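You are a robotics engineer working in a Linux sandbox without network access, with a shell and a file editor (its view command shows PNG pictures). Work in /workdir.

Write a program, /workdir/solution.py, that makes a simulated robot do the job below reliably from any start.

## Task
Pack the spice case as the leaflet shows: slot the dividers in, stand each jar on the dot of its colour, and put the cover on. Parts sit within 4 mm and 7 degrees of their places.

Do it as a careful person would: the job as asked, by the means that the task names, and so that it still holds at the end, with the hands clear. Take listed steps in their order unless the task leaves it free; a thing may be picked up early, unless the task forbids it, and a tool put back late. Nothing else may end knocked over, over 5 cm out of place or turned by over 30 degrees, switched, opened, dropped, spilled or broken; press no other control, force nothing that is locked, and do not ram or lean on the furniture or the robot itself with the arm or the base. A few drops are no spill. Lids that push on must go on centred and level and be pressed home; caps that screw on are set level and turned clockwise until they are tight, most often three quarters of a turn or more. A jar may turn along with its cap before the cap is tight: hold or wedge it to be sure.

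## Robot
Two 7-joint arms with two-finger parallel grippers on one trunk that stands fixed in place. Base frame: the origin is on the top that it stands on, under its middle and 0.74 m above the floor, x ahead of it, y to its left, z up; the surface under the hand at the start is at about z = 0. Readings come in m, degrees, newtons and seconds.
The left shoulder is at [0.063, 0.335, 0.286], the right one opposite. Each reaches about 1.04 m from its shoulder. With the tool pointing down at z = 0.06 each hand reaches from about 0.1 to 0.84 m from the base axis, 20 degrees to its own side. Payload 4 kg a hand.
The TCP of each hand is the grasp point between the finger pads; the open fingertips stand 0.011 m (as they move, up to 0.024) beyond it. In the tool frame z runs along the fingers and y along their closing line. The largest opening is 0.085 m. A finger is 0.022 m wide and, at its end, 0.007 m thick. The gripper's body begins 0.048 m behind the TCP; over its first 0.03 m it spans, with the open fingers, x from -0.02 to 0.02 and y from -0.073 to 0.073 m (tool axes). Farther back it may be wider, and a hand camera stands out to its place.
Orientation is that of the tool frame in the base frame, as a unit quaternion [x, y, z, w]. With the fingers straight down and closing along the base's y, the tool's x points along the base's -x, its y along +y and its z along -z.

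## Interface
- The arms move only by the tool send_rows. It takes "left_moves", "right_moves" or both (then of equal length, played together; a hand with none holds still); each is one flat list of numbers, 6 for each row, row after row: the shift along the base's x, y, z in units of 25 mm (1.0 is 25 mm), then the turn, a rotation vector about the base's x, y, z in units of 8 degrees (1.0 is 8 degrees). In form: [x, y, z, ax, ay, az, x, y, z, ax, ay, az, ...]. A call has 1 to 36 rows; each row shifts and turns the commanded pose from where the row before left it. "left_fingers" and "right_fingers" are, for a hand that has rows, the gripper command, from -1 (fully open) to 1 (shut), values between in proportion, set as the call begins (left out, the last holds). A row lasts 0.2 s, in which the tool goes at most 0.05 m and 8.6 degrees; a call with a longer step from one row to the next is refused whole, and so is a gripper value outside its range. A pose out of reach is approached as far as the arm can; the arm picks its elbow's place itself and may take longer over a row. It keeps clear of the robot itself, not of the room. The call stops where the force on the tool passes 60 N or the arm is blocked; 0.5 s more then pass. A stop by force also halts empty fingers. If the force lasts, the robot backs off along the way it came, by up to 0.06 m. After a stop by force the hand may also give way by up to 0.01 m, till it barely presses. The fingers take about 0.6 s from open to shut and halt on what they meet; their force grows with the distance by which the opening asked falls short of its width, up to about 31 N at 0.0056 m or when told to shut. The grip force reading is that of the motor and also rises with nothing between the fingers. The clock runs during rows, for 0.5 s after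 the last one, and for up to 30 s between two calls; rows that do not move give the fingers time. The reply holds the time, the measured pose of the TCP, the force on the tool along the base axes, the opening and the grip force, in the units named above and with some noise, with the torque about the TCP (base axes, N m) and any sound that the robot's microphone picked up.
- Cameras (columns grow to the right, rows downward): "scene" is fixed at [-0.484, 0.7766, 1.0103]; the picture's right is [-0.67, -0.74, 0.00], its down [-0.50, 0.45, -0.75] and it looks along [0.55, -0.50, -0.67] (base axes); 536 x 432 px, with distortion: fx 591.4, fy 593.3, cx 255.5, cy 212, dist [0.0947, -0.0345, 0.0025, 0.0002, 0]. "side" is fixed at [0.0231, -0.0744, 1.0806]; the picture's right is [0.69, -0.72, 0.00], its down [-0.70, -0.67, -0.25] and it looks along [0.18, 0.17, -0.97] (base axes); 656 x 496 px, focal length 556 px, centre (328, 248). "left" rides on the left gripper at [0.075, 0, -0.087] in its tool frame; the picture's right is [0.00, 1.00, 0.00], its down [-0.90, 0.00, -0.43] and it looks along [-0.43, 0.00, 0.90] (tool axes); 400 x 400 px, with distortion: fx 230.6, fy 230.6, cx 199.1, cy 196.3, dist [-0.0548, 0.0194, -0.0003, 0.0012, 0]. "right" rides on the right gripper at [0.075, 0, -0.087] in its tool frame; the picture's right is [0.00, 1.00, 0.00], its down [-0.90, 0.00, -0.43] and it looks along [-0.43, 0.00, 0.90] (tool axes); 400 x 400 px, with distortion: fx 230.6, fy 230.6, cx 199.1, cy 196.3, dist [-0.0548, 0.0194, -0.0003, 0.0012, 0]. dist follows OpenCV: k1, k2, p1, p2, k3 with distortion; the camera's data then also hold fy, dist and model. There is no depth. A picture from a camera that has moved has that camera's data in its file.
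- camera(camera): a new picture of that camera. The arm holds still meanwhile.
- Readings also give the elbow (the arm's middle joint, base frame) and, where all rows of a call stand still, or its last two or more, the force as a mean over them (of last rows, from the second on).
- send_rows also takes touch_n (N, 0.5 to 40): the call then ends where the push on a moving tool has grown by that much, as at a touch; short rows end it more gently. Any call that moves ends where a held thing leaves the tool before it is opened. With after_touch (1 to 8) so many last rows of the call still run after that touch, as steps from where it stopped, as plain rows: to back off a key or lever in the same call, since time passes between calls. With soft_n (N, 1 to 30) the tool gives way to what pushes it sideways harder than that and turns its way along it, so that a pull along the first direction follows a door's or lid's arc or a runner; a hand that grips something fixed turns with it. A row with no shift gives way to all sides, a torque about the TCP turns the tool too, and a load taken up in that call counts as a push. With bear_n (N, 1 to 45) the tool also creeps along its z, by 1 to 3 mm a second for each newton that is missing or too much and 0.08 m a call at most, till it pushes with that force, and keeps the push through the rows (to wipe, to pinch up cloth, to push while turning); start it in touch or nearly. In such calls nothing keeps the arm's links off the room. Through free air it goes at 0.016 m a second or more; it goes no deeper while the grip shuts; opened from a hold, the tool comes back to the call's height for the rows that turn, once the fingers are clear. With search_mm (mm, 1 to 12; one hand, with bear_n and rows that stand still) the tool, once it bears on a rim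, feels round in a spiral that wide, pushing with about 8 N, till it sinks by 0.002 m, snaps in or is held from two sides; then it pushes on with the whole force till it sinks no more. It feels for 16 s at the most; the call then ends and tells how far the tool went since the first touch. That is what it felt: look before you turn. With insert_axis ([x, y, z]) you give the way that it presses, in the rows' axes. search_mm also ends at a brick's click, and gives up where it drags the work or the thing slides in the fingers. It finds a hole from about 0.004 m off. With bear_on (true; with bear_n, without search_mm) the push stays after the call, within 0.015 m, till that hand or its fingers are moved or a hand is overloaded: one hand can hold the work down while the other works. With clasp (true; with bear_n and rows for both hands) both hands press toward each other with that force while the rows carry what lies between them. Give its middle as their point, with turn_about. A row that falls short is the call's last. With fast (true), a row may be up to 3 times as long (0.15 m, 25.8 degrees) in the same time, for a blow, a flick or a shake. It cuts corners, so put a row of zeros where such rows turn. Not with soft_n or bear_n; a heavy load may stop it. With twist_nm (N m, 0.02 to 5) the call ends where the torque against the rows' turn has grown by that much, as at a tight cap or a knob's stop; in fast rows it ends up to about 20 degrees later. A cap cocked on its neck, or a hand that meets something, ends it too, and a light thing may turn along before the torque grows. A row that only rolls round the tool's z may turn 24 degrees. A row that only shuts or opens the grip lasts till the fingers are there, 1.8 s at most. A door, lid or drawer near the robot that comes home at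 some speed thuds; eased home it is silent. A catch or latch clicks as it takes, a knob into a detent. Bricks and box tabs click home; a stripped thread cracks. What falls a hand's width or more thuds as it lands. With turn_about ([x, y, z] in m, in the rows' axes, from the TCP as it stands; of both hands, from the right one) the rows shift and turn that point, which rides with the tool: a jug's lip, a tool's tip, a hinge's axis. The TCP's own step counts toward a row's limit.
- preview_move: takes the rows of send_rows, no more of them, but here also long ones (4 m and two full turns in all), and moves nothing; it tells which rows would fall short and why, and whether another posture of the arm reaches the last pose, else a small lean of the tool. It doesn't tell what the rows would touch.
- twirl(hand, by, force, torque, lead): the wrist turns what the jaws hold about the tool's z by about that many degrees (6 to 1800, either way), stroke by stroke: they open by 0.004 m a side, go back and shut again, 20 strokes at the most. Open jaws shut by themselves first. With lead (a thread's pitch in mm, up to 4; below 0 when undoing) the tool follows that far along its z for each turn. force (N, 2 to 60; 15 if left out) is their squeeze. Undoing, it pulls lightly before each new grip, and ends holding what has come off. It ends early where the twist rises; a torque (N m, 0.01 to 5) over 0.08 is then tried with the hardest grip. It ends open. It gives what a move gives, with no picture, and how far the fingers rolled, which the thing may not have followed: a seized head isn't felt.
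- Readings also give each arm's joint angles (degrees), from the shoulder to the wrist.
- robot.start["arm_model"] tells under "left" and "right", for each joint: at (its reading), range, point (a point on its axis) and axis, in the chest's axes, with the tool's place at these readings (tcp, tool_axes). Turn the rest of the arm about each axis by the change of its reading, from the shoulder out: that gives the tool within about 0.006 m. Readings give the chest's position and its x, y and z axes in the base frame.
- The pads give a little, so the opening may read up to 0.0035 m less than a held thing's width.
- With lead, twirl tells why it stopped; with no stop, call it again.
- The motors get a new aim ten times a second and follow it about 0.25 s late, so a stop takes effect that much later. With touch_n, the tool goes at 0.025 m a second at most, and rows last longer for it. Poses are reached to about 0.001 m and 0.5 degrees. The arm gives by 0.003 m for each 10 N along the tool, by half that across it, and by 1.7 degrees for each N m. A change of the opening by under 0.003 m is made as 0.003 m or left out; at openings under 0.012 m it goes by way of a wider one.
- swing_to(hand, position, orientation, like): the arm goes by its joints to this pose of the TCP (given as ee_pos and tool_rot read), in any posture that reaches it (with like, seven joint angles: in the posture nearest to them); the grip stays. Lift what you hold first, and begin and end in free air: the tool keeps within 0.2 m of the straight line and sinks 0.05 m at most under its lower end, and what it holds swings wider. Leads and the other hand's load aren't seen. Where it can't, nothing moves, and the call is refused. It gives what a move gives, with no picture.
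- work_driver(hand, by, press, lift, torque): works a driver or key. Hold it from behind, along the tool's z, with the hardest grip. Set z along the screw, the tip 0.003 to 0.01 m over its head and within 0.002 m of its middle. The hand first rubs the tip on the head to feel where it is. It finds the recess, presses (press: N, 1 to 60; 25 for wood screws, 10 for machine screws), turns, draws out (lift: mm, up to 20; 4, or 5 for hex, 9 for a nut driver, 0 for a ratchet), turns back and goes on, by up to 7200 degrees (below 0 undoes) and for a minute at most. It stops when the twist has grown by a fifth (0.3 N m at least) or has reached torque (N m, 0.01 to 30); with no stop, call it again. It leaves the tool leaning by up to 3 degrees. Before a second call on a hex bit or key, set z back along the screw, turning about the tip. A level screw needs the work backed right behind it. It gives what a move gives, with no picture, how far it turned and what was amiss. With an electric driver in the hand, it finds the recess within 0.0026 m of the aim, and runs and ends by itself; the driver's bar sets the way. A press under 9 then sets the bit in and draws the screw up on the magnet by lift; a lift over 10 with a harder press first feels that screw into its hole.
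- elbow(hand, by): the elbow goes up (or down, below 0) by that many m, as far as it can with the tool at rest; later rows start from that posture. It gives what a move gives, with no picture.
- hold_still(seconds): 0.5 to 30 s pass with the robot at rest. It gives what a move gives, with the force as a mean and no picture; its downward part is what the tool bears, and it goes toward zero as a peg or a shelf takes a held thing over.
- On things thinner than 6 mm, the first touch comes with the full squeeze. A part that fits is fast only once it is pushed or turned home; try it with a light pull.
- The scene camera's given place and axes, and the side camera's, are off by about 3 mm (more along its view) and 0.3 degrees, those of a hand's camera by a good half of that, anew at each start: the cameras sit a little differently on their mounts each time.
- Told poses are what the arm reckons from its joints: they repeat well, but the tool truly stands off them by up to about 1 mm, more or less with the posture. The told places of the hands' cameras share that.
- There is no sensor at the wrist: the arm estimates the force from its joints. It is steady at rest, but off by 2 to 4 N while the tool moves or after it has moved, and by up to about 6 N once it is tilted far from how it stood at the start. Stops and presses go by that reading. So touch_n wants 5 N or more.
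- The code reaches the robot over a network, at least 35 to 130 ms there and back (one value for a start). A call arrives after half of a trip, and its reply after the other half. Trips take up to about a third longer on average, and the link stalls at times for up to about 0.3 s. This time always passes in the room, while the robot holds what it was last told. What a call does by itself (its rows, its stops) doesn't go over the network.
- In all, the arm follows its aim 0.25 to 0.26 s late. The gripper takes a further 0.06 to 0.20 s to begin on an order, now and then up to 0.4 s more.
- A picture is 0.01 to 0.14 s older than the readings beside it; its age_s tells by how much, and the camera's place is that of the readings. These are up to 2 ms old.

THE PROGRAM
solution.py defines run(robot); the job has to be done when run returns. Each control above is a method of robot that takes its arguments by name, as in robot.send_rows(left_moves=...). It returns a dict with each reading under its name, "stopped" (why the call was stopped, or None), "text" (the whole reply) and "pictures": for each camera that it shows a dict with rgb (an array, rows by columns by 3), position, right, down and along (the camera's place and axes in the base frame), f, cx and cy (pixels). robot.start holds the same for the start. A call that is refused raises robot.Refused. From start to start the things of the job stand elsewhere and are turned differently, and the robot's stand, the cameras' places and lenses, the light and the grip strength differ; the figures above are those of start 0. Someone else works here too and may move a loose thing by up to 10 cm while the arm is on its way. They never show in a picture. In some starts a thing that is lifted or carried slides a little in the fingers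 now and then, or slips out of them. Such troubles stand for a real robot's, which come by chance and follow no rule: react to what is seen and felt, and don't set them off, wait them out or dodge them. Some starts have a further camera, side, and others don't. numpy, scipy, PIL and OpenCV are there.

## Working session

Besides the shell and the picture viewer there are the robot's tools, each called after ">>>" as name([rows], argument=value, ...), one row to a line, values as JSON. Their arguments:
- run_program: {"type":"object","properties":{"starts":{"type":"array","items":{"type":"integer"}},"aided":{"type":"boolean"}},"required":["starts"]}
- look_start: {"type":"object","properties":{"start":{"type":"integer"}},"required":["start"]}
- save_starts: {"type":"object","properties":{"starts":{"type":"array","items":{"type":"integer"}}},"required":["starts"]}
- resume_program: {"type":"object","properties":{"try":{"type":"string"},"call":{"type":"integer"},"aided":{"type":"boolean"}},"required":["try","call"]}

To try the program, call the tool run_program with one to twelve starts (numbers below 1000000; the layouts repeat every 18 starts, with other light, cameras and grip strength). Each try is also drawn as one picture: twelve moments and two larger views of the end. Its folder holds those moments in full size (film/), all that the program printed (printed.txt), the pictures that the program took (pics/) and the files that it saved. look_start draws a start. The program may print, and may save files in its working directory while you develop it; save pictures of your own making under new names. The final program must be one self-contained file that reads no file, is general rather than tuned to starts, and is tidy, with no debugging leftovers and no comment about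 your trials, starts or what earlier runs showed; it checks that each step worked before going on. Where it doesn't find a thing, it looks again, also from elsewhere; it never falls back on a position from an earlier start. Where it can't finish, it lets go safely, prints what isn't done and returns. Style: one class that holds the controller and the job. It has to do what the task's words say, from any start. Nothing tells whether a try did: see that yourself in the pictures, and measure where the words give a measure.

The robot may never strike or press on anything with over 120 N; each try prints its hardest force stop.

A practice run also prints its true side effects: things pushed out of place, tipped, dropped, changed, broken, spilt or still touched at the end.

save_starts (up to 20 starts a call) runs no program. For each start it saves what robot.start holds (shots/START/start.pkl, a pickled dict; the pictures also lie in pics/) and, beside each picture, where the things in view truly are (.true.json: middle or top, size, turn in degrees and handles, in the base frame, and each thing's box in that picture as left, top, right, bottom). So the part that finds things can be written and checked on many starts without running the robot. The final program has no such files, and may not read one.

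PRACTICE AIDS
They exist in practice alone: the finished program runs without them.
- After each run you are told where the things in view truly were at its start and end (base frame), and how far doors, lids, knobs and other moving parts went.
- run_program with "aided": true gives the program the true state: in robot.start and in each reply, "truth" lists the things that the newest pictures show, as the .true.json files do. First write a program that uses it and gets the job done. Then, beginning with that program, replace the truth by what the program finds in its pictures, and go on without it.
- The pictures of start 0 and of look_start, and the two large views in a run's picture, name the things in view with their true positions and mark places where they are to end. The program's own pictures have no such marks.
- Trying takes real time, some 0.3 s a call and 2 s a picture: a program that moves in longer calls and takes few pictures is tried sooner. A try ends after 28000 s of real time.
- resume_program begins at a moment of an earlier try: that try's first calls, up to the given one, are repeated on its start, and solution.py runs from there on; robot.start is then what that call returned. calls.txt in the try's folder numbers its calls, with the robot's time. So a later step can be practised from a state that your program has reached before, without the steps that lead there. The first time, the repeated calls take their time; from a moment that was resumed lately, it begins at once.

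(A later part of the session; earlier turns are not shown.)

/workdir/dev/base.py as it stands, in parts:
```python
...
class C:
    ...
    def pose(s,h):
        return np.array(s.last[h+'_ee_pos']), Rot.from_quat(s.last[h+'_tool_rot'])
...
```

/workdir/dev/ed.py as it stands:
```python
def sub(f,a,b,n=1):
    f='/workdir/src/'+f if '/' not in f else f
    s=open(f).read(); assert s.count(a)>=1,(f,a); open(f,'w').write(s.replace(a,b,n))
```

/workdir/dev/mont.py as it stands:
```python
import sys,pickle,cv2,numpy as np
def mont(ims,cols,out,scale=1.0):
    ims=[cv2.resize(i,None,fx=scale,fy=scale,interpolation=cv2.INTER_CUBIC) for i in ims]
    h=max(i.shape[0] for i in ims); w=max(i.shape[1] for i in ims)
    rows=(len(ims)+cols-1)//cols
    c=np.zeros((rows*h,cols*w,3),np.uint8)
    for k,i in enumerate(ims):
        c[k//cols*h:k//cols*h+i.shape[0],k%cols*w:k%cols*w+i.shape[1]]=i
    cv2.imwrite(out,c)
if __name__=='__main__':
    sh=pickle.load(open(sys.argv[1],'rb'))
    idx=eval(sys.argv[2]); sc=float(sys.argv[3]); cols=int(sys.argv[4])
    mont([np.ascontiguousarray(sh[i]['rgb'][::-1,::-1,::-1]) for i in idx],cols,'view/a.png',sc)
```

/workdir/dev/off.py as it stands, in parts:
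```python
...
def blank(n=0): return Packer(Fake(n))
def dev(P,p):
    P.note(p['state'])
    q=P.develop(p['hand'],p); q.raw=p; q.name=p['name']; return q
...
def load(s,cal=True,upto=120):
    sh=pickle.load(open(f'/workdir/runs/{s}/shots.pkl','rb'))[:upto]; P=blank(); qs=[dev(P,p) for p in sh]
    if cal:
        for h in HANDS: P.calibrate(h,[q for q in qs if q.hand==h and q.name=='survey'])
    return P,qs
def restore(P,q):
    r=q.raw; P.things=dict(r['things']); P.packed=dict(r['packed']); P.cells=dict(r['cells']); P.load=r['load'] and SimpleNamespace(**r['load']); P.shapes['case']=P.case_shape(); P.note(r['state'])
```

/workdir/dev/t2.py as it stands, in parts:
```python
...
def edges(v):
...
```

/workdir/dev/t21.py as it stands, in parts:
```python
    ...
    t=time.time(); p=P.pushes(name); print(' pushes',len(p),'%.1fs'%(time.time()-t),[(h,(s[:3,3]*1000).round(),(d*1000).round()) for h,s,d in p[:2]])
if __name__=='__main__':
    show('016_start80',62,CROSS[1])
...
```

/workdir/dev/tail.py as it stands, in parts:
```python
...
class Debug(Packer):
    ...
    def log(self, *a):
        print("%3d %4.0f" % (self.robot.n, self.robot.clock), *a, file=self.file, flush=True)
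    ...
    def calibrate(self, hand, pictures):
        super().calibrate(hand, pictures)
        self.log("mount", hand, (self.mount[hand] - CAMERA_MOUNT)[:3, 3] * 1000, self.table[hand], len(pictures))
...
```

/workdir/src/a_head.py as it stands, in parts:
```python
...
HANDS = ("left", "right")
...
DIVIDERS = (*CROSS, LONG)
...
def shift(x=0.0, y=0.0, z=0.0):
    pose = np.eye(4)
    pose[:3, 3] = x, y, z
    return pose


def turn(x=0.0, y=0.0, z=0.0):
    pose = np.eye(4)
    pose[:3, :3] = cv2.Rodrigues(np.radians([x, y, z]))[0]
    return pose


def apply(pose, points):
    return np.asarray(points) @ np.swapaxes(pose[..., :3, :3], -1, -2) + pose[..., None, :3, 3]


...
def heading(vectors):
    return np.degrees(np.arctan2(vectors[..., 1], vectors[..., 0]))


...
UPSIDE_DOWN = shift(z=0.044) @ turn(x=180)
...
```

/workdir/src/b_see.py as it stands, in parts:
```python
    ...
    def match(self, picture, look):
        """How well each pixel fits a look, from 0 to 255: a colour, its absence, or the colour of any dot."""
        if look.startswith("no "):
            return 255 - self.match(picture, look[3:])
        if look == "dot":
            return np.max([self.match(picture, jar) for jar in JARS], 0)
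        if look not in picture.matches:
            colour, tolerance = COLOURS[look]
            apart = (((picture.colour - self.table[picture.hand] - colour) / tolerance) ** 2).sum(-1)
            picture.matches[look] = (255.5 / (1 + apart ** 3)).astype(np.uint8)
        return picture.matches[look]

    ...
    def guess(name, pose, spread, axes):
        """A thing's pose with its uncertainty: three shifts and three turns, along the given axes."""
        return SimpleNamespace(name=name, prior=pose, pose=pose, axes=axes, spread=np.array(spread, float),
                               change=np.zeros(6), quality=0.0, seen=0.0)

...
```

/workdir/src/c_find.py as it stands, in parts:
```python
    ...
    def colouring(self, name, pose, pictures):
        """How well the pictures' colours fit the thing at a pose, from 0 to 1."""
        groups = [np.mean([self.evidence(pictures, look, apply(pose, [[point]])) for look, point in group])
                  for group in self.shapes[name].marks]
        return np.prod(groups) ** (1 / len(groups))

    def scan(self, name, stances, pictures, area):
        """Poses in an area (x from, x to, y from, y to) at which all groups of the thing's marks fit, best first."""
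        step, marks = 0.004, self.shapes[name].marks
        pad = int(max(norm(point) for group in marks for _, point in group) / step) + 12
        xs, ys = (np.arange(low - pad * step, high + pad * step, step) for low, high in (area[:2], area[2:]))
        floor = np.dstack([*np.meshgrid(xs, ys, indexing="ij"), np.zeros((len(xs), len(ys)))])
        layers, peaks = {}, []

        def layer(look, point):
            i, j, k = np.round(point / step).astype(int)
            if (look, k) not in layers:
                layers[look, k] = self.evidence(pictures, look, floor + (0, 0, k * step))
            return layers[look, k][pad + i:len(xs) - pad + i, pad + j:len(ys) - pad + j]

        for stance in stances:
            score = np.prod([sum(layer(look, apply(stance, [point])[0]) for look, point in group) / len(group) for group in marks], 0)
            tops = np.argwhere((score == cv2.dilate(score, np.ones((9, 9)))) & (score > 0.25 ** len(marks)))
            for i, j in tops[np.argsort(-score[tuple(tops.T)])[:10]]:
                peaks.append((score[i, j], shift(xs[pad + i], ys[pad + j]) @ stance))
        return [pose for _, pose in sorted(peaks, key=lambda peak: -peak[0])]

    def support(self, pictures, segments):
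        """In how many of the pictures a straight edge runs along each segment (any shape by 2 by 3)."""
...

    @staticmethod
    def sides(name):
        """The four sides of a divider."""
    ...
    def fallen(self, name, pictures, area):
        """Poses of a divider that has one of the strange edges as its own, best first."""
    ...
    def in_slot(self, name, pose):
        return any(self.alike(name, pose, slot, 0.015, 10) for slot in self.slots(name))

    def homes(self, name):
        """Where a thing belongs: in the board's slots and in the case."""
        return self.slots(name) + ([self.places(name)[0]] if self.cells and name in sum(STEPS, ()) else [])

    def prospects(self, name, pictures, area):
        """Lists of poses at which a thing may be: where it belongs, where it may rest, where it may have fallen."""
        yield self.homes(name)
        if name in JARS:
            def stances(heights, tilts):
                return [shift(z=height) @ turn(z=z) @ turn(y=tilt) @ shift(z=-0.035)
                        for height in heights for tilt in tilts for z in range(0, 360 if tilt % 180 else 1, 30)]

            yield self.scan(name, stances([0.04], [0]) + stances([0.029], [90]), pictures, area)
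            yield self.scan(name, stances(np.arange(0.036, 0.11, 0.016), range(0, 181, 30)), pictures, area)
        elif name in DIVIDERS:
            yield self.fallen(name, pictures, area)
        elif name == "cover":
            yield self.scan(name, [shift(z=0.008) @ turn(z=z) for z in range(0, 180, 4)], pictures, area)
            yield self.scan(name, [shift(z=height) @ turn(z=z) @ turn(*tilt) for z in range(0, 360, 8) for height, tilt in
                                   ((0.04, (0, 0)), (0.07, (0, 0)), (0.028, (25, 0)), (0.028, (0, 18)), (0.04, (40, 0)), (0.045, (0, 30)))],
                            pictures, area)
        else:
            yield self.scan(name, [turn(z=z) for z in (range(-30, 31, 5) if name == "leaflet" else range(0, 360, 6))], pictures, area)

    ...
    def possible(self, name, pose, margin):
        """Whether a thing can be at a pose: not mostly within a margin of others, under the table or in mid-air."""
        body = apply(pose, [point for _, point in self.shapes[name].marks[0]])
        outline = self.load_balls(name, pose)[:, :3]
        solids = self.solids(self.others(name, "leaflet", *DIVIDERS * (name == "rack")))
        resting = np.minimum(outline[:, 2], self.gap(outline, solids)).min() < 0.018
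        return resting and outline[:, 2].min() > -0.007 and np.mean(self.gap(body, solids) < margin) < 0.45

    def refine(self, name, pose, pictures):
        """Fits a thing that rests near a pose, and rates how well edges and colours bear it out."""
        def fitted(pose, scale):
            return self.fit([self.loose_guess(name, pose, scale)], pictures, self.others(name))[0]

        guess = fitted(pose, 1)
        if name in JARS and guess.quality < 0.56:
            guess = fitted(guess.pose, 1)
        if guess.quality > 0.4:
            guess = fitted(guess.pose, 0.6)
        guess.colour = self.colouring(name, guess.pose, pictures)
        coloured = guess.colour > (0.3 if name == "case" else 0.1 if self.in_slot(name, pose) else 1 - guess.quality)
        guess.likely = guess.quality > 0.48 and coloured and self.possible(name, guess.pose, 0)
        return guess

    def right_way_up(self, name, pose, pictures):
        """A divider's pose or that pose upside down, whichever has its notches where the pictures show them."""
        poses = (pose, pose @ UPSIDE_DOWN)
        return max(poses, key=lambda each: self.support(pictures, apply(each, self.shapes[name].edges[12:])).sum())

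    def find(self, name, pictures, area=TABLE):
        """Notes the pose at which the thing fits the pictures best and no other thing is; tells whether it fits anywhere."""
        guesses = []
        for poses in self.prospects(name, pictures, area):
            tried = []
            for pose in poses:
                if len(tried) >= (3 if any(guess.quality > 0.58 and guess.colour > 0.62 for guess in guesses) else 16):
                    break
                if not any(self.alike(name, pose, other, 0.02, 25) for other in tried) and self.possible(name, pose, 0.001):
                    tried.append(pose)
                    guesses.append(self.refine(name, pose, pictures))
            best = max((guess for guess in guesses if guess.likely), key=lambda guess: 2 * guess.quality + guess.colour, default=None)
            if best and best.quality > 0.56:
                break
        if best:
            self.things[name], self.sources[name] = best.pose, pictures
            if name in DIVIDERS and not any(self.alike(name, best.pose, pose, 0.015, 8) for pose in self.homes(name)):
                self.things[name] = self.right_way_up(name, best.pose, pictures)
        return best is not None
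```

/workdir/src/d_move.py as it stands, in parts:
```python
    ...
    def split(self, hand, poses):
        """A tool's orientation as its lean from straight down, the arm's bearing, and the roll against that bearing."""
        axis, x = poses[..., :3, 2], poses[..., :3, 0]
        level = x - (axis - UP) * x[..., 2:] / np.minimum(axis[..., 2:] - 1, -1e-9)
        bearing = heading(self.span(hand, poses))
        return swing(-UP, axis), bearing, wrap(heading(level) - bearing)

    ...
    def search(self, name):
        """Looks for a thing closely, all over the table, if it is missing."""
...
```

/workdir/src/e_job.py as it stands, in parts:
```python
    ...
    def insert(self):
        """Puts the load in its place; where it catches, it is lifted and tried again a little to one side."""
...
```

View /workdir/view/v.png

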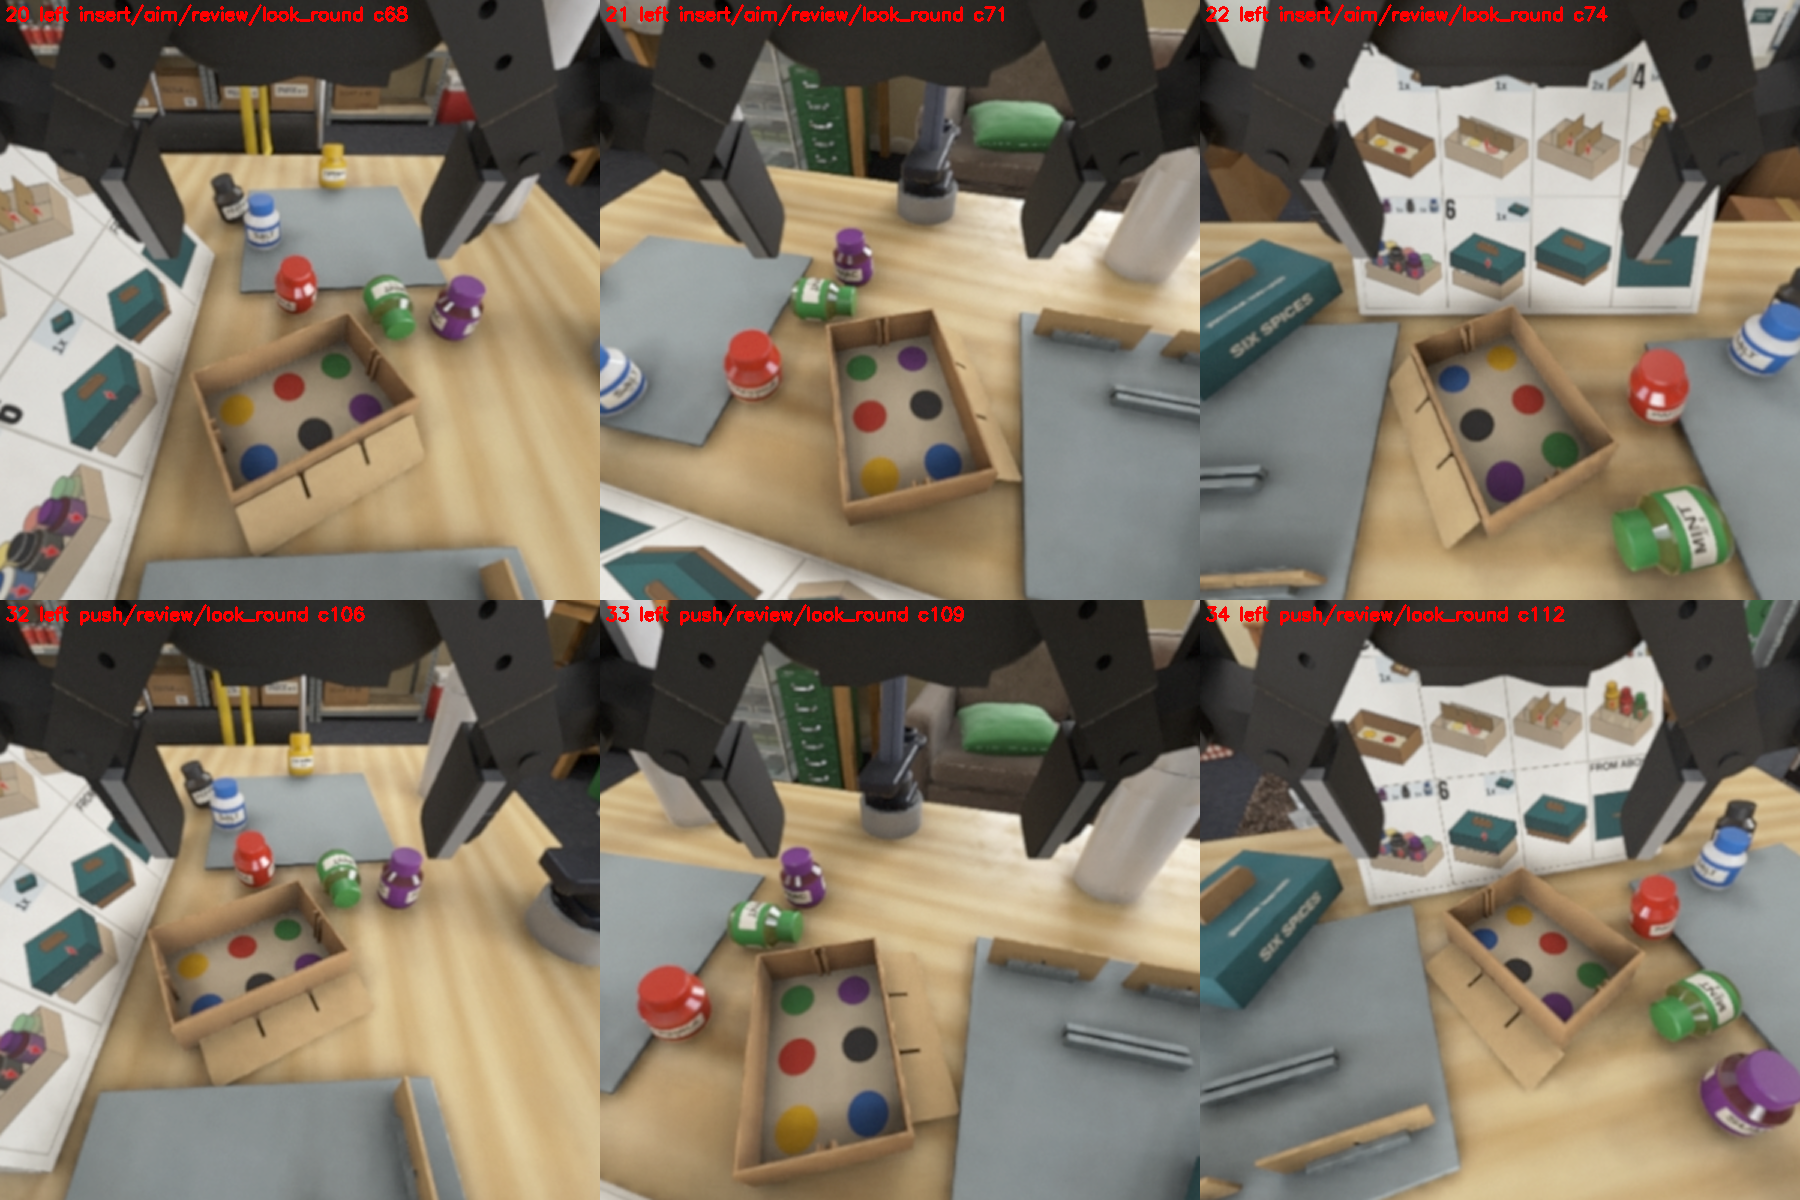

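```bash
cd /workdir; grep -n "  truth .*divider" runs/*/log.txt | grep -v "divider board" | awk '{t=$(NF-1); if (t>20) print}' | cut -c1-130 | awk -F: '{c[$1]++; if (c[$1]<=3) print}'; ls -la runs/*/shots.pkl | awk '{s+=$5} END {print s/1e9}'; df -h /workdir | tail -1; cat dev/both.sh dev/ed.py
```

```text
runs/011_start60/log.txt:107: 69  146   truth long divider [0.35, 0.131, 0.007] 95 -153.0
runs/012_start80/log.txt:82: 73  161   truth long divider [0.348, 0.017, 0.047] 101 -117.0
runs/012_start83/log.txt:82: 72  134   truth long divider [0.266, 0.357, 0.027] 90 -104.0
runs/012_start83/log.txt:106:106  286   truth long divider [0.266, 0.37, 0.027] 90 -105.0
runs/012_start83/log.txt:172:222  505   truth cross divider [0.309, 0.282, 0.011] 90 161.0
runs/012_start84/log.txt:186:196  402   truth cross divider [0.26, 0.134, 0.046] 33 -88.0
runs/012_start87/log.txt:81: 71  154   truth long divider [0.31, 0.068, 0.065] 27 -91.0
runs/014_start60/log.txt:93: 58  224   truth long divider [0.352, 0.132, 0.007] 95 -153.0
runs/014_start60/log.txt:118: 92  304   truth long divider [0.353, 0.133, 0.007] 95 -153.0
runs/014_start60/log.txt:143:126  386   truth long divider [0.356, 0.135, 0.007] 95 -153.0
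runs/015_start60/log.txt:97: 59  224   truth long divider [0.353, 0.133, 0.007] 95 -153.0
runs/015_start60/log.txt:122: 94  308   truth long divider [0.388, 0.149, 0.008] 96 -153.0
runs/016_start77/log.txt:187:202  348   truth cross divider [0.397, 0.237, 0.007] 93 -61.0
runs/016_start80/log.txt:87: 74  159   truth long divider [0.316, -0.007, 0.039] 90 -137.0
runs/016_start80/log.txt:192:227  424   truth cross divider [0.265, 0.292, 0.019] 114 -93.0
runs/016_start80/log.txt:222:268  503   truth cross divider [0.265, 0.292, 0.019] 114 -93.0
runs/016_start86/log.txt:99: 72  148   truth long divider [0.36, -0.019, 0.022] 38 -166.0
runs/016_start86/log.txt:128:110  249   truth long divider [0.307, -0.049, 0.022] 38 -162.0
runs/016_start86/log.txt:159:147  342   truth long divider [0.254, -0.077, 0.022] 39 -159.0
runs/016_start87/log.txt:86: 73  152   truth long divider [0.311, 0.068, 0.065] 27 -90.0
runs/016_start89/log.txt:150:121  263   truth cross divider [0.276, 0.151, 0.008] 93 -121.0
runs/016_start89/log.txt:180:169  349   truth cross divider [0.278, 0.215, 0.019] 84 -111.0
runs/016_start89/log.txt:181:169  349   truth cross divider [0.276, 0.151, 0.008] 93 -121.0
runs/016_start92/log.txt:87: 73  145   truth long divider [0.356, 0.101, 0.007] 86 -37.0
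runs/017_start101/log.txt:175:180  319   truth cross divider [0.263, 0.25, 0.006] 78 -179.0
runs/017_start101/log.txt:207:227  402   truth cross divider [0.262, 0.25, 0.006] 78 -179.0
runs/017_start101/log.txt:208:227  402   truth cross divider [0.243, 0.337, 0.02] 115 -86.0
runs/017_start80/log.txt:100: 70  159   truth long divider [0.346, 0.022, 0.045] 91 -141.0
runs/017_start80/log.txt:188:224  424   truth cross divider [0.266, 0.292, 0.019] 114 -92.0
runs/017_start80/log.txt:217:265  505   truth cross divider [0.266, 0.292, 0.019] 114 -92.0
runs/017_start86/log.txt:131: 68  145   truth long divider [0.361, -0.019, 0.006] 90 -173.0
runs/017_start86/log.txt:209:121  266   truth long divider [0.361, -0.019, 0.006] 90 -173.0
runs/017_start86/log.txt:271:158  364   truth long divider [0.358, 0.006, 0.006] 90 -172.0
runs/017_start95/log.txt:252:183  372   truth cross divider [0.342, 0.255, 0.008] 93 -121.0
runs/017_start95/log.txt:297:227  453   truth cross divider [0.342, 0.255, 0.008] 93 -121.0
runs/017_start95/log.txt:356:306  574   truth cross divider [0.349, 0.251, 0.007] 94 -135.0
runs/017_start97/log.txt:199:244  404   truth cross divider [0.242, 0.237, 0.023] 56 -95.0
runs/020_start132/log.txt:89: 74  155   truth long divider [0.347, 0.122, 0.017] 44 -153.0
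runs/020_start132/log.txt:146:112  246   truth long divider [0.333, 0.118, 0.007] 75 -154.0
runs/020_start132/log.txt:253:178  413   truth long divider [0.333, 0.118, 0.007] 75 -154.0
2.96242
/dev/vda        252G  6.1G   76G   8% /
#!/bin/bash
# usage: both.sh script args... : splits args over two processes
cd /workdir/dev; s=$1; shift; a=(); b=(); i=0
for x in "$@"; do if (( i++ % 2 )); then b+=("$x"); else a+=("$x"); fi; done
OMP_NUM_THREADS=1 python $s "${a[@]}" > /tmp/a.txt 2>&1 &
if (( ${#b[@]} )); then OMP_NUM_THREADS=1 python $s "${b[@]}" > /tmp/b.txt 2>&1; else : > /tmp/b.txt; fi; wait; cat /tmp/a.txt /tmp/b.txt
def sub(f,a,b,n=1):
    f='/workdir/src/'+f if '/' not in f else f
    s=open(f).read(); assert s.count(a)>=1,(f,a); open(f,'w').write(s.replace(a,b,n))
```

```bash
cd /workdir; mkdir -p /tmp/fall; cat > dev/mkfall.py <<'E'
import pickle,re,glob,os,numpy as np
n=0
for run in ['011_start60','012_start80','012_start83','012_start84','012_start87','015_start60','016_start77','016_start80','016_start86','016_start89','016_start92','017_start101','017_start80','017_start86','017_start95','017_start97','020_start132']:
    lines=open(f'/workdir/runs/{run}/log.txt').read().split('\n')
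    sh=pickle.load(open(f'/workdir/runs/{run}/shots.pkl','rb'))
    cal=[p for p in sh if p['name']=='survey'][:9]
    seen=[]; place=None
    for l in lines:
        m=re.search(r'REVIEW (.*?) \[(.*?)\]',l)
        if m: lost=m.group(1); place=np.array(m.group(2).split(),float); c0=int(l.split()[0])
        m=re.search(r'^\s*(\d+).*truth (long|cross) divider \[(.*?)\] (\S+) (\S+)',l)
        if m and float(m.group(4))>20 and place is not None and 'divider' in lost:
            c1=int(m.group(1)); c=np.array(m.group(3).split(','),float)
            if run!='020_start132' and any(np.linalg.norm(c-s)<0.004 for s in seen): continue
            seen.append(c)
            pics=[p for p in sh if c0<p['call']<=c1]
            if len(pics)<5: continue
            pickle.dump(dict(run=run,cal=cal,pics=pics,lost=lost,place=place,centre=c,tilt=float(m.group(4)),yaw=float(m.group(5))),open('/tmp/fall/%02d.pkl'%n,'wb'))
            print(n,run,c1,lost,len(pics),c,m.group(4),m.group(5),[k for k in pics[-1]['things'] if k in('rack','tray')]); n+=1
E
python dev/mkfall.py
```

```text
0 011_start60 69 long divider 11 [0.35  0.131 0.007] 95 -153.0 ['rack']Traceback (most recent call last):
  File "/workdir/dev/mkfall.py", line 5, in <module>
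    sh=pickle.load(open(f'/workdir/runs/{run}/shots.pkl','rb'))
                   ~~~~^^^^^^^^^^^^^^^^^^^^^^^^^^^^^^^^^^^^^^^
FileNotFoundError: [Errno 2] No such file or directory: '/workdir/runs/012_start80/shots.pkl'
```

```bash
cd /workdir; sed -i "s|^    lines=open|    if not os.path.exists(f'/workdir/runs/{run}/shots.pkl'): continue\n    lines=open|" dev/mkfall.py; python dev/mkfall.py
```

```text
0 011_start60 69 long divider 11 [0.35  0.131 0.007] 95 -153.0 ['rack']
1 012_start83 72 long divider 11 [0.266 0.357 0.027] 90 -104.0 ['rack']
2 012_start83 106 long divider 11 [0.266 0.37  0.027] 90 -105.0 ['rack']
3 012_start83 222 first cross divider 11 [0.309 0.282 0.011] 90 161.0 ['rack']
4 012_start84 196 first cross divider 11 [0.26  0.134 0.046] 33 -88.0 ['rack']
5 015_start60 59 long divider 11 [0.353 0.133 0.007] 95 -153.0 ['rack', 'tray']
6 015_start60 94 long divider 11 [0.388 0.149 0.008] 96 -153.0 ['rack', 'tray']
7 016_start77 202 second cross divider 11 [0.397 0.237 0.007] 93 -61.0 ['rack', 'tray']
8 016_start80 74 long divider 11 [ 0.316 -0.007  0.039] 90 -137.0 ['rack', 'tray']
9 016_start80 227 second cross divider 11 [0.265 0.292 0.019] 114 -93.0 ['rack', 'tray']
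10 016_start80 312 second cross divider 11 [0.259 0.292 0.019] 112 -92.0 ['rack', 'tray']
11 016_start80 398 second cross divider 11 [0.248 0.288 0.019] 112 -90.0 ['rack', 'tray']
12 016_start80 442 second cross divider 11 [0.237 0.285 0.011] 90 -87.0 ['rack', 'tray']
13 016_start86 72 long divider 11 [ 0.36  -0.019  0.022] 38 -166.0 ['rack', 'tray']
14 016_start86 110 long divider 11 [ 0.307 -0.049  0.022] 38 -162.0 ['rack', 'tray']
15 016_start86 147 long divider 11 [ 0.254 -0.077  0.022] 39 -159.0 ['rack', 'tray']
16 016_start86 183 long divider 11 [ 0.199 -0.096  0.022] 39 -154.0 ['rack', 'tray']
17 016_start86 257 long divider 11 [ 0.203 -0.098  0.022] 39 -150.0 ['rack', 'tray']
18 016_start86 294 long divider 11 [ 0.198 -0.102  0.022] 39 -147.0 ['rack', 'tray']
19 016_start86 330 long divider 11 [ 0.195 -0.11   0.022] 39 -141.0 ['rack', 'tray']
20 016_start86 372 long divider 11 [ 0.208 -0.11   0.022] 40 -136.0 ['rack', 'tray']
21 016_start86 414 long divider 11 [ 0.223 -0.109  0.022] 41 -132.0 ['rack', 'tray']
22 016_start89 121 second cross divider 11 [0.276 0.151 0.008] 93 -121.0 ['rack', 'tray']
23 016_start89 169 first cross divider 11 [0.278 0.215 0.019] 84 -111.0 ['rack', 'tray']
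24 016_start92 73 long divider 11 [0.356 0.101 0.007] 86 -37.0 ['rack', 'tray']
25 017_start101 180 second cross divider 11 [0.263 0.25  0.006] 78 -179.0 ['rack', 'tray']
26 017_start101 227 first cross divider 11 [0.243 0.337 0.02 ] 115 -86.0 ['rack', 'tray']
27 017_start101 323 second cross divider 11 [0.259 0.249 0.002] 90 -176.0 ['rack', 'tray']
28 017_start101 395 second cross divider 11 [0.215 0.244 0.002] 90 -174.0 ['rack', 'tray']
29 017_start80 70 long divider 11 [0.346 0.022 0.045] 91 -141.0 ['rack', 'tray']
30 017_start80 224 second cross divider 11 [0.266 0.292 0.019] 114 -92.0 ['rack', 'tray']
31 017_start80 637 second cross divider 11 [0.262 0.289 0.031] 180 -91.0 ['rack', 'tray']
32 017_start86 68 long divider 11 [ 0.361 -0.019  0.006] 90 -173.0 ['rack', 'tray']
33 017_start86 158 long divider 11 [0.358 0.006 0.006] 90 -172.0 ['rack', 'tray']
34 017_start86 196 long divider 11 [0.346 0.023 0.006] 90 -172.0 ['rack', 'tray']
35 017_start86 302 long divider 11 [0.342 0.047 0.006] 90 -171.0 ['rack', 'tray']
36 017_start86 344 long divider 11 [0.343 0.043 0.006] 90 -172.0 ['rack', 'tray']
37 017_start86 379 long divider 11 [0.339 0.064 0.006] 90 -179.0 ['rack', 'tray']
38 017_start86 451 long divider 11 [0.333 0.072 0.006] 90 180.0 ['rack', 'tray']
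39 017_start95 183 first cross divider 11 [0.342 0.255 0.008] 93 -121.0 ['rack', 'tray']
40 017_start95 306 first cross divider 11 [0.349 0.251 0.007] 94 -135.0 ['rack', 'tray']
41 017_start97 244 second cross divider 11 [0.242 0.237 0.023] 56 -95.0 ['rack', 'tray']
42 020_start132 74 long divider 12 [0.347 0.122 0.017] 44 -153.0 ['rack', 'tray']
43 020_start132 112 long divider 12 [0.333 0.118 0.007] 75 -154.0 ['rack', 'tray']
44 020_start132 178 long divider 12 [0.333 0.118 0.007] 75 -154.0 ['rack', 'tray']
45 020_start132 217 long divider 12 [0.332 0.118 0.002] 90 -154.0 ['rack', 'tray']
46 020_start132 276 long divider 12 [0.332 0.118 0.002] 90 -154.0 ['rack', 'tray']
47 020_start132 332 long divider 12 [0.332 0.118 0.002] 90 -154.0 ['rack', 'tray']
48 020_start132 380 long divider 12 [0.332 0.118 0.002] 90 -154.0 ['rack', 'tray']
49 020_start132 428 long divider 12 [0.332 0.118 0.002] 90 -154.0 ['rack', 'tray']
50 020_start132 475 long divider 12 [0.332 0.118 0.002] 90 -154.0 ['rack', 'tray']
51 020_start132 513 long divider 12 [0.332 0.118 0.002] 90 -154.0 ['rack', 'tray']
52 020_start132 552 long divider 12 [0.28  0.092 0.002] 90 -153.0 ['rack', 'tray']
53 020_start132 619 long divider 12 [0.28  0.092 0.002] 90 -153.0 ['rack', 'tray']
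```

```bash
cd /workdir; cat > dev/t40.py <<'E'
from off import *
def setup(k):
    d=pickle.load(open('/tmp/fall/%02d.pkl'%int(k),'rb')); P=blank()
    cal=[dev(P,p) for p in d['cal']]
    for h in HANDS: P.calibrate(h,[q for q in cal if q.hand==h])
    qs=[dev(P,p) for p in d['pics']]; restore(P,qs[-1])
    pics=qs[-3:]+qs[:-3]; P.first_overview=cal; P.overview=qs[:-3]
    P.things.pop(d['lost'],None)
    for n in list(P.things):
        if n in ('case','rack'):
            g=P.refine(n,P.things[n],pics)
            if g.quality>0.56: P.things[n]=g.pose
            else: P.find(n,pics)
    return P,pics,d
if __name__=='__main__':
  for k in sys.argv[1:]:
    P,pics,d=setup(k); name=d['lost']
    ref=P.refine; log=[]
    def spy(*a):
        g=ref(*a); log.append(g); return g
    P.refine=spy; t0=time.time()
    ok=P.find(name,pics,np.repeat(d['place'][:2],2)+(-0.2,0.2,-0.2,0.2)) or P.find(name,pics)
    def e(T): return norm(apply(T,[(0,0,.022)])[0]-d['centre'])*1000
    def notch(g):
        return max(P.support(pics,apply(T,P.shapes[name].edges[12:])).mean() for T in (g.pose,g.pose@UPSIDE_DOWN))
    good=[g for g in log if e(g.pose)<4]; bad=sorted([g for g in log if e(g.pose)>=4],key=lambda g:-g.quality-g.likely)
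    f=lambda g:'q%.0f c%.0f n%.2f%s'%(g.quality*100,g.colour*100,notch(g),'*' if g.likely else '')
    print(k,name[:5],'t%d'%d['tilt'],'RESULT',('%.0f'%e(P.things[name]) if ok else 'NONE'),'| true',[f(g) for g in good[:1]],'| junk',[f(g)+' e%.0f'%e(g.pose) for g in bad[:2]],len(log),'%.0fs'%(time.time()-t0),flush=True)
E
timeout 570 dev/both.sh t40.py 0 1 3 4 6 7 8 9 12 13 16 22 23 24 25 26 27 28 29 31 32 37 39 41 42 43 45 47 52 53
```

```text
0 long  t95 RESULT 1 | true ['q75 c78 n3.50*'] | junk ['q50 c60 n0.62 e34', 'q42 c0 n0.43 e182'] 5 9s
3 first t90 RESULT 1 | true ['q82 c94 n3.31*'] | junk ['q38 c2 n0.24 e224', 'q32 c50 n0.74 e132'] 5 7s
6 long  t96 RESULT 1 | true ['q79 c83 n3.93*'] | junk ['q37 c53 n0.38 e135', 'q34 c0 n0.66 e177'] 5 10s
8 long  t90 RESULT 1 | true ['q73 c94 n4.07*'] | junk ['q45 c30 n0.76 e206', 'q34 c0 n0.81 e230'] 5 9s
12 secon t90 RESULT 1 | true ['q79 c95 n2.97*'] | junk ['q39 c24 n1.64 e132', 'q34 c1 n0.34 e130'] 6 6s
16 long  t39 RESULT 1 | true ['q66 c87 n3.55*'] | junk ['q46 c71 n2.10 e18', 'q34 c0 n0.91 e337'] 5 10s
23 first t84 RESULT 1 | true ['q76 c87 n4.05*'] | junk ['q38 c31 n0.90 e195', 'q38 c40 n2.24 e256'] 6 6s
25 secon t78 RESULT NONE | true [] | junk ['q61 c80 n1.15 e110', 'q59 c80 n1.17 e110'] 10 14s
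27 secon t90 RESULT 1 | true ['q51 c84 n2.86*'] | junk ['q49 c45 n0.91 e141', 'q47 c47 n0.91 e140'] 19 11s
29 long  t91 RESULT 2 | true ['q73 c96 n3.87*'] | junk ['q35 c0 n0.77 e202', 'q34 c34 n0.78 e220'] 5 10s
32 long  t90 RESULT NONE | true [] | junk ['q56 c0 n0.36 e173', 'q56 c0 n0.37 e173'] 36 27s
39 first t93 RESULT 1 | true ['q71 c94 n4.19*'] | junk ['q37 c47 n0.01 e157', 'q33 c82 n3.02 e179'] 6 7s
42 long  t44 RESULT 1 | true ['q67 c75 n3.70*'] | junk ['q49 c36 n1.09 e242', 'q49 c35 n1.13 e270'] 5 11s
45 long  t90 RESULT NONE | true ['q43 c90 n2.60'] | junk ['q50 c19 n0.86 e283', 'q48 c22 n0.87 e232'] 36 26s
52 long  t90 RESULT NONE | true [] | junk ['q48 c30 n0.81 e203', 'q41 c48 n1.00 e278'] 36 25s
1 long  t90 RESULT 1 | true ['q84 c89 n3.77*'] | junk ['q40 c27 n0.49 e152', 'q30 c19 n0.22 e178'] 5 9s
4 first t33 RESULT 1 | true ['q69 c83 n1.50*'] | junk ['q35 c36 n0.55 e128', 'q31 c48 n0.79 e130'] 5 7s
7 secon t93 RESULT 2 | true ['q71 c95 n4.12*'] | junk ['q55 c65 n0.56* e99', 'q46 c42 n4.82 e152'] 10 9s
9 secon t114 RESULT 1 | true ['q86 c95 n3.97*'] | junk ['q47 c92 n2.26 e12', 'q33 c4 n0.64 e150'] 6 6s
13 long  t38 RESULT 1 | true ['q64 c90 n2.88*'] | junk ['q41 c37 n0.67 e261', 'q36 c0 n1.41 e245'] 5 8s
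22 secon t93 RESULT 1 | true ['q71 c91 n4.28*'] | junk ['q52 c54 n2.64* e147', 'q55 c41 n1.36 e170'] 5 6s
24 long  t86 RESULT 1 | true ['q66 c93 n4.76*'] | junk ['q37 c0 n0.35 e189', 'q31 c24 n0.49 e127'] 5 9s
26 first t115 RESULT 2 | true ['q82 c97 n3.20*'] | junk ['q65 c76 n1.57 e199', 'q38 c32 n0.94 e21'] 6 7s
28 secon t90 RESULT 2 | true ['q59 c86 n2.90*'] | junk ['q50 c50 n0.65 e151', 'q43 c39 n5.21 e158'] 11 8s
31 secon t180 RESULT 1 | true ['q78 c85 n1.99*'] | junk ['q44 c1 n0.92 e106', 'q38 c3 n0.81 e26'] 6 6s
37 long  t90 RESULT 7 | true [] | junk ['q64 c84 n0.50* e7', 'q44 c39 n0.27 e50'] 5 9s
41 secon t56 RESULT 1 | true ['q78 c96 n3.78*'] | junk ['q39 c61 n2.47 e179', 'q36 c81 n0.24 e12'] 6 7s
43 long  t75 RESULT NONE | true [] | junk ['q48 c25 n0.74 e233', 'q44 c53 n1.07 e277'] 36 27s
47 long  t90 RESULT 274 | true [] | junk ['q49 c58 n0.85* e274', 'q45 c18 n0.83 e367'] 36 26s
53 long  t90 RESULT NONE | true [] | junk ['q52 c14 n0.83 e280', 'q51 c20 n0.84 e295'] 36 26s
```

```bash
cd /workdir; cp -r src src_v5; cat > /tmp/e1.py <<'E'
import sys; sys.path.insert(0,'/workdir/dev')
from ed import sub
sub('b_see.py','''        """How well each pixel fits a look, from 0 to 255: a colour, its absence, or the colour of any dot."""''',
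'''        """How well each pixel fits a look, from 0 to 255: a colour, the colour of any dot, a dark slit, or their absence."""''')
sub('b_see.py','''        if look not in picture.matches:
            colour, tolerance''','''        if look == "slit" and look not in picture.matches:
            depth = cv2.morphologyEx(np.log(picture.tone.mean(-1).clip(0) + 10), cv2.MORPH_BLACKHAT, np.ones((7, 7)))
            picture.matches[look] = cv2.dilate((depth * 600 - 40).clip(0, 255).astype(np.uint8), np.ones((3, 3)))
        if look not in picture.matches:
            colour, tolerance''')
sub('c_find.py','''    def scan(self, name, stances, pictures, area):
        """Poses in an area (x from, x to, y from, y to) at which all groups of the thing's marks fit, best first."""
        step, marks = 0.004, self.shapes[name].marks
''','''    def scan(self, name, stances, pictures, area, extra_marks=()):
        """Poses in an area (x from, x to, y from, y to) at which all groups of the thing's marks fit, best first."""
        step, marks = 0.004, [*self.shapes[name].marks, *extra_marks]
''')
sub('c_find.py','''    @staticmethod
    def alike(''','''    def lying(self, name, pictures, area):
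        """Poses of a divider that lies flat; on the table's wood little more shows than its dark notches."""
        notches = self.shapes[name].edges[12:].reshape(-1, 4, 2, 3).mean(1)
        slits = np.linspace(notches[:, 0], notches[:, 1], 4).reshape(-1, 3)
        beyond = 2 * notches.mean(1) * (1, 1, 0) - notches.mean(1) + (0, 0, 0.044)
        marks = [[("slit", point) for point in slits],
                 [("no slit", point) for point in np.vstack([slits + (0.01, 0, 0), slits - (0.01, 0, 0), beyond])]]
        stances = [shift(z=height) @ turn(z=z) @ turn(x=90) @ shift(z=-0.022) for height in (0.003, 0.011) for z in range(0, 360, 5)]
        return self.scan(name, stances, pictures, area, marks)

    @staticmethod
    def alike(''')
sub('c_find.py','''            yield self.fallen(name, pictures, area)
''','''            yield self.fallen(name, pictures, area)
            yield self.lying(name, pictures, area)
''')
E
python /tmp/e1.py; cat > dev/t41.py <<'E'
from t40 import *
for k in sys.argv[1:]:
    P,pics,d=setup(k); name=d['lost']; t0=time.time()
    L=P.lying(name,pics,np.repeat(d['place'][:2],2)+(-0.2,0.2,-0.2,0.2))
    L=[T for T in L if P.possible(name,T,0.001)] if len(L)<200 else [T for T in L[:200] if P.possible(name,T,0.001)]
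    def e(T): return norm(apply(T,[(0,0,.022)])[0]-d['centre'])*1000
    print(k,name[:5],'t%d'%d['tilt'],len(L),[(round(e(T)),round((heading(T[:3,0])-d['yaw']+90)%180-90)) for T in L[:8]],'%.1fs'%(time.time()-t0),flush=True)
E
timeout 570 dev/both.sh t41.py 3 12 25 27 28 32 37 43 45 47 52 53 24 7
```

```text
3 first t90 138 [(2, 9), (2, -1), (2, 4), (2, -6), (19, 4), (19, 9), (20, -1), (24, -6)] 0.4s
25 secon t78 149 [(5, 4), (5, -1), (5, -6), (20, -6), (20, 4), (5, 9), (20, -1), (5, 14)] 0.4s
28 secon t90 156 [(2, 4), (4, -6), (2, 9), (4, -11), (4, -1), (4, -16), (4, -21), (18, -6)] 0.4s
37 long  t90 171 [(114, -81), (90, -71), (87, -81), (87, -76), (60, 24), (111, -76), (107, -66), (108, -86)] 0.5s
45 long  t90 179 [(20, -1), (2, 4), (16, 4), (2, -1), (20, -6), (2, -6), (2, 9), (5, -11)] 0.5s
52 long  t90 178 [(1, -2), (18, -2), (18, 3), (1, 3), (4, -7), (22, -7), (1, 8), (4, -12)] 0.5s
24 long  t86 199 [(5, -3), (5, -3), (5, 7), (5, 7), (5, 2), (18, 7), (5, 2), (18, 7)] 0.5s
12 secon t90 117 [(3, -3), (1, 7), (6, -8), (3, 2), (1, 12), (5, 17), (6, -13), (6, -18)] 0.4s
27 secon t90 143 [(2, 1), (2, -4), (2, -9), (2, 6), (5, 11), (6, -14), (17, -4), (17, -9)] 0.4s
32 long  t90 173 [(60, 18), (58, 18), (62, 23), (116, 3), (58, 8), (113, -7), (58, 13), (116, 8)] 0.5s
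43 long  t75 189 [(17, 4), (21, -1), (5, -1), (5, 4), (21, -6), (5, -6), (5, 9), (17, 9)] 0.5s
47 long  t90 156 [(343, -21), (346, -26), (342, -21), (343, -31), (342, -31), (347, -26), (350, -26), (350, -36)] 0.5s
53 long  t90 176 [(18, 3), (18, -2), (1, 3), (1, -2), (22, -7), (1, -7), (4, -12), (4, 8)] 0.5s
7 secon t93 187 [(4, 1), (4, 6), (5, -14), (4, -4), (4, -9), (5, -9), (6, 21), (5, -19)] 0.4s
```

```bash
cd /workdir; cat > /tmp/e1.py <<'E'
import sys; sys.path.insert(0,'/workdir/dev')
from ed import sub
sub('c_find.py','''        guess.colour = self.colouring(name, guess.pose, pictures)
        coloured = guess.colour > (0.3 if name == "case" else 0.1 if self.in_slot(name, pose) else 1 - guess.quality)
        guess.likely = guess.quality > 0.48 and coloured and self.possible(name, guess.pose, 0)
        return guess

    def right_way_up(self, name, pose, pictures):
        """A divider's pose or that pose upside down, whichever has its notches where the pictures show them."""
        poses = (pose, pose @ UPSIDE_DOWN)
        return max(poses, key=lambda each: self.support(pictures, apply(each, self.shapes[name].edges[12:])).sum())
''','''        guess.colour = self.colouring(name, guess.pose, pictures)
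        coloured = guess.colour > (0.3 if name == "case" else 0.1 if self.in_slot(name, pose) else 1 - guess.quality)
        guess.likely = guess.quality > 0.48 and coloured
        if self.astray(name, guess.pose):
            notched = max(self.notched(name, each, pictures) for each in (guess.pose, guess.pose @ UPSIDE_DOWN))
            guess.quality += 0.3 * max(notched - 0.25, 0)
            guess.likely = guess.quality > (0.48 if notched > 0.35 else 0.6) and guess.colour > 1 - guess.quality
        guess.likely = guess.likely and self.possible(name, guess.pose, 0)
        return guess

    def astray(self, name, pose):
        """Whether a thing is a divider that stands neither in a slot nor in its place."""
        return name in DIVIDERS and not any(self.alike(name, pose, home, 0.015, 8) for home in self.homes(name))

    def notched(self, name, pose, pictures):
        """How plainly the best of the pictures show a divider's notches, from 0 to 1."""
        edges = apply(pose, self.shapes[name].edges[12:])
        return np.sort([self.support([picture], edges).mean() for picture in pictures])[-3:].mean()
''')
sub('c_find.py','''            self.things[name], self.sources[name] = best.pose, pictures
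            if name in DIVIDERS and not any(self.alike(name, best.pose, pose, 0.015, 8) for pose in self.homes(name)):
                self.things[name] = self.right_way_up(name, best.pose, pictures)
''','''            self.things[name], self.sources[name] = best.pose, pictures
            if self.astray(name, best.pose):
                self.things[name] = max(best.pose, best.pose @ UPSIDE_DOWN, key=lambda pose: self.notched(name, pose, pictures))
''')
E
python /tmp/e1.py; sed -i 's/return max(P.support(pics,apply(T,P.shapes\[name\].edges\[12:\])).mean() for T/return max(P.notched(name,T,pics) for T/' dev/t40.py
timeout 570 dev/both.sh t40.py 0 1 3 4 6 7 8 9 12 13 16 22 23 24 25 26 27 28 29 31 32 37 39 41 42 43 45 47 52 53
```

```text
0 long  t95 RESULT 1 | true ['q88 c78 n0.69*'] | junk ['q50 c60 n0.21 e34', 'q42 c0 n0.13 e182'] 5 10s
3 first t90 RESULT 1 | true ['q95 c94 n0.66*'] | junk ['q38 c2 n0.08 e224', 'q32 c50 n0.16 e132'] 5 7s
6 long  t96 RESULT 1 | true ['q91 c83 n0.66*'] | junk ['q37 c53 n0.12 e135', 'q34 c0 n0.22 e177'] 5 10s
8 long  t90 RESULT 1 | true ['q83 c94 n0.57*'] | junk ['q45 c30 n0.18 e206', 'q34 c0 n0.23 e230'] 5 10s
12 secon t90 RESULT 1 | true ['q90 c95 n0.60*'] | junk ['q44 c24 n0.40 e132', 'q34 c1 n0.11 e130'] 6 6s
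16 long  t39 RESULT 1 | true ['q75 c87 n0.55*'] | junk ['q50 c71 n0.41* e18', 'q34 c0 n0.27 e337'] 5 10s
23 first t84 RESULT 1 | true ['q88 c87 n0.64*'] | junk ['q38 c31 n0.24 e195', 'q38 c40 n0.37 e256'] 6 7s
25 secon t78 RESULT 2 | true ['q82 c90 n0.62*'] | junk ['q62 c80 n0.26 e110', 'q37 c0 n0.10 e238'] 8 8s
27 secon t90 RESULT 1 | true ['q62 c84 n0.62*'] | junk ['q60 c42 n0.73* e126', 'q49 c53 n0.41* e124'] 17 11s
29 long  t91 RESULT 2 | true ['q84 c96 n0.60*'] | junk ['q35 c0 n0.22 e202', 'q34 c34 n0.21 e220'] 5 9s
32 long  t90 RESULT NONE | true [] | junk ['q56 c0 n0.09 e173', 'q56 c0 n0.09 e173'] 68 32s
39 first t93 RESULT 1 | true ['q82 c94 n0.63*'] | junk ['q42 c82 n0.54 e179', 'q37 c47 n0.00 e157'] 6 7s
42 long  t44 RESULT 1 | true ['q79 c75 n0.64*'] | junk ['q51 c36 n0.32 e242', 'q51 c35 n0.32 e270'] 5 10s
45 long  t90 RESULT 1 | true ['q53 c90 n0.58*'] | junk ['q52 c85 n0.39* e57', 'q48 c22 n0.22 e232'] 21 12s
52 long  t90 RESULT 2 | true ['q59 c90 n0.57*'] | junk ['q40 c93 n0.34 e57', 'q40 c74 n0.47 e149'] 21 11s
1 long  t90 RESULT 1 | true ['q96 c89 n0.67*'] | junk ['q40 c27 n0.15 e152', 'q30 c19 n0.07 e178'] 5 10s
4 first t33 RESULT 1 | true ['q70 c83 n0.29*'] | junk ['q35 c36 n0.17 e128', 'q31 c48 n0.23 e130'] 5 7s
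7 secon t93 RESULT 2 | true ['q86 c95 n0.78*'] | junk ['q60 c42 n0.72* e152', 'q49 c58 n0.74* e129'] 10 9s
9 secon t114 RESULT 1 | true ['q98 c95 n0.62*'] | junk ['q55 c92 n0.50* e12', 'q33 c4 n0.21 e150'] 6 7s
13 long  t38 RESULT 1 | true ['q73 c90 n0.56*'] | junk ['q41 c37 n0.17 e261', 'q36 c0 n0.34 e245'] 5 9s
22 secon t93 RESULT 1 | true ['q82 c91 n0.63*'] | junk ['q57 c54 n0.42* e147', 'q56 c41 n0.31 e170'] 5 6s
24 long  t86 RESULT 1 | true ['q79 c93 n0.69*'] | junk ['q37 c0 n0.11 e189', 'q31 c24 n0.13 e127'] 5 10s
26 first t115 RESULT 2 | true ['q91 c97 n0.54*'] | junk ['q67 c76 n0.31 e199', 'q38 c32 n0.31 e21'] 6 7s
28 secon t90 RESULT 2 | true ['q70 c86 n0.63*'] | junk ['q57 c39 n0.72 e158', 'q50 c50 n0.16 e151'] 11 9s
31 secon t180 RESULT 1 | true ['q80 c85 n0.32*'] | junk ['q44 c1 n0.24 e106', 'q38 c3 n0.27 e26'] 6 7s
37 long  t90 RESULT 7 | true [] | junk ['q64 c84 n0.16* e7', 'q44 c39 n0.09 e50'] 5 10s
41 secon t56 RESULT 1 | true ['q90 c96 n0.63*'] | junk ['q45 c61 n0.45 e179', 'q36 c81 n0.08 e12'] 6 7s
43 long  t75 RESULT 1 | true ['q62 c84 n0.65*'] | junk ['q43 c34 n0.13 e171', 'q43 c51 n0.28 e56'] 21 13s
47 long  t90 RESULT 1 | true ['q57 c90 n0.36*'] | junk ['q56 c68 n0.00 e343', 'q50 c59 n0.24 e274'] 68 32s
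53 long  t90 RESULT 2 | true ['q57 c89 n0.56*'] | junk ['q47 c84 n0.11 e74', 'q40 c74 n0.47 e150'] 34 15s
```

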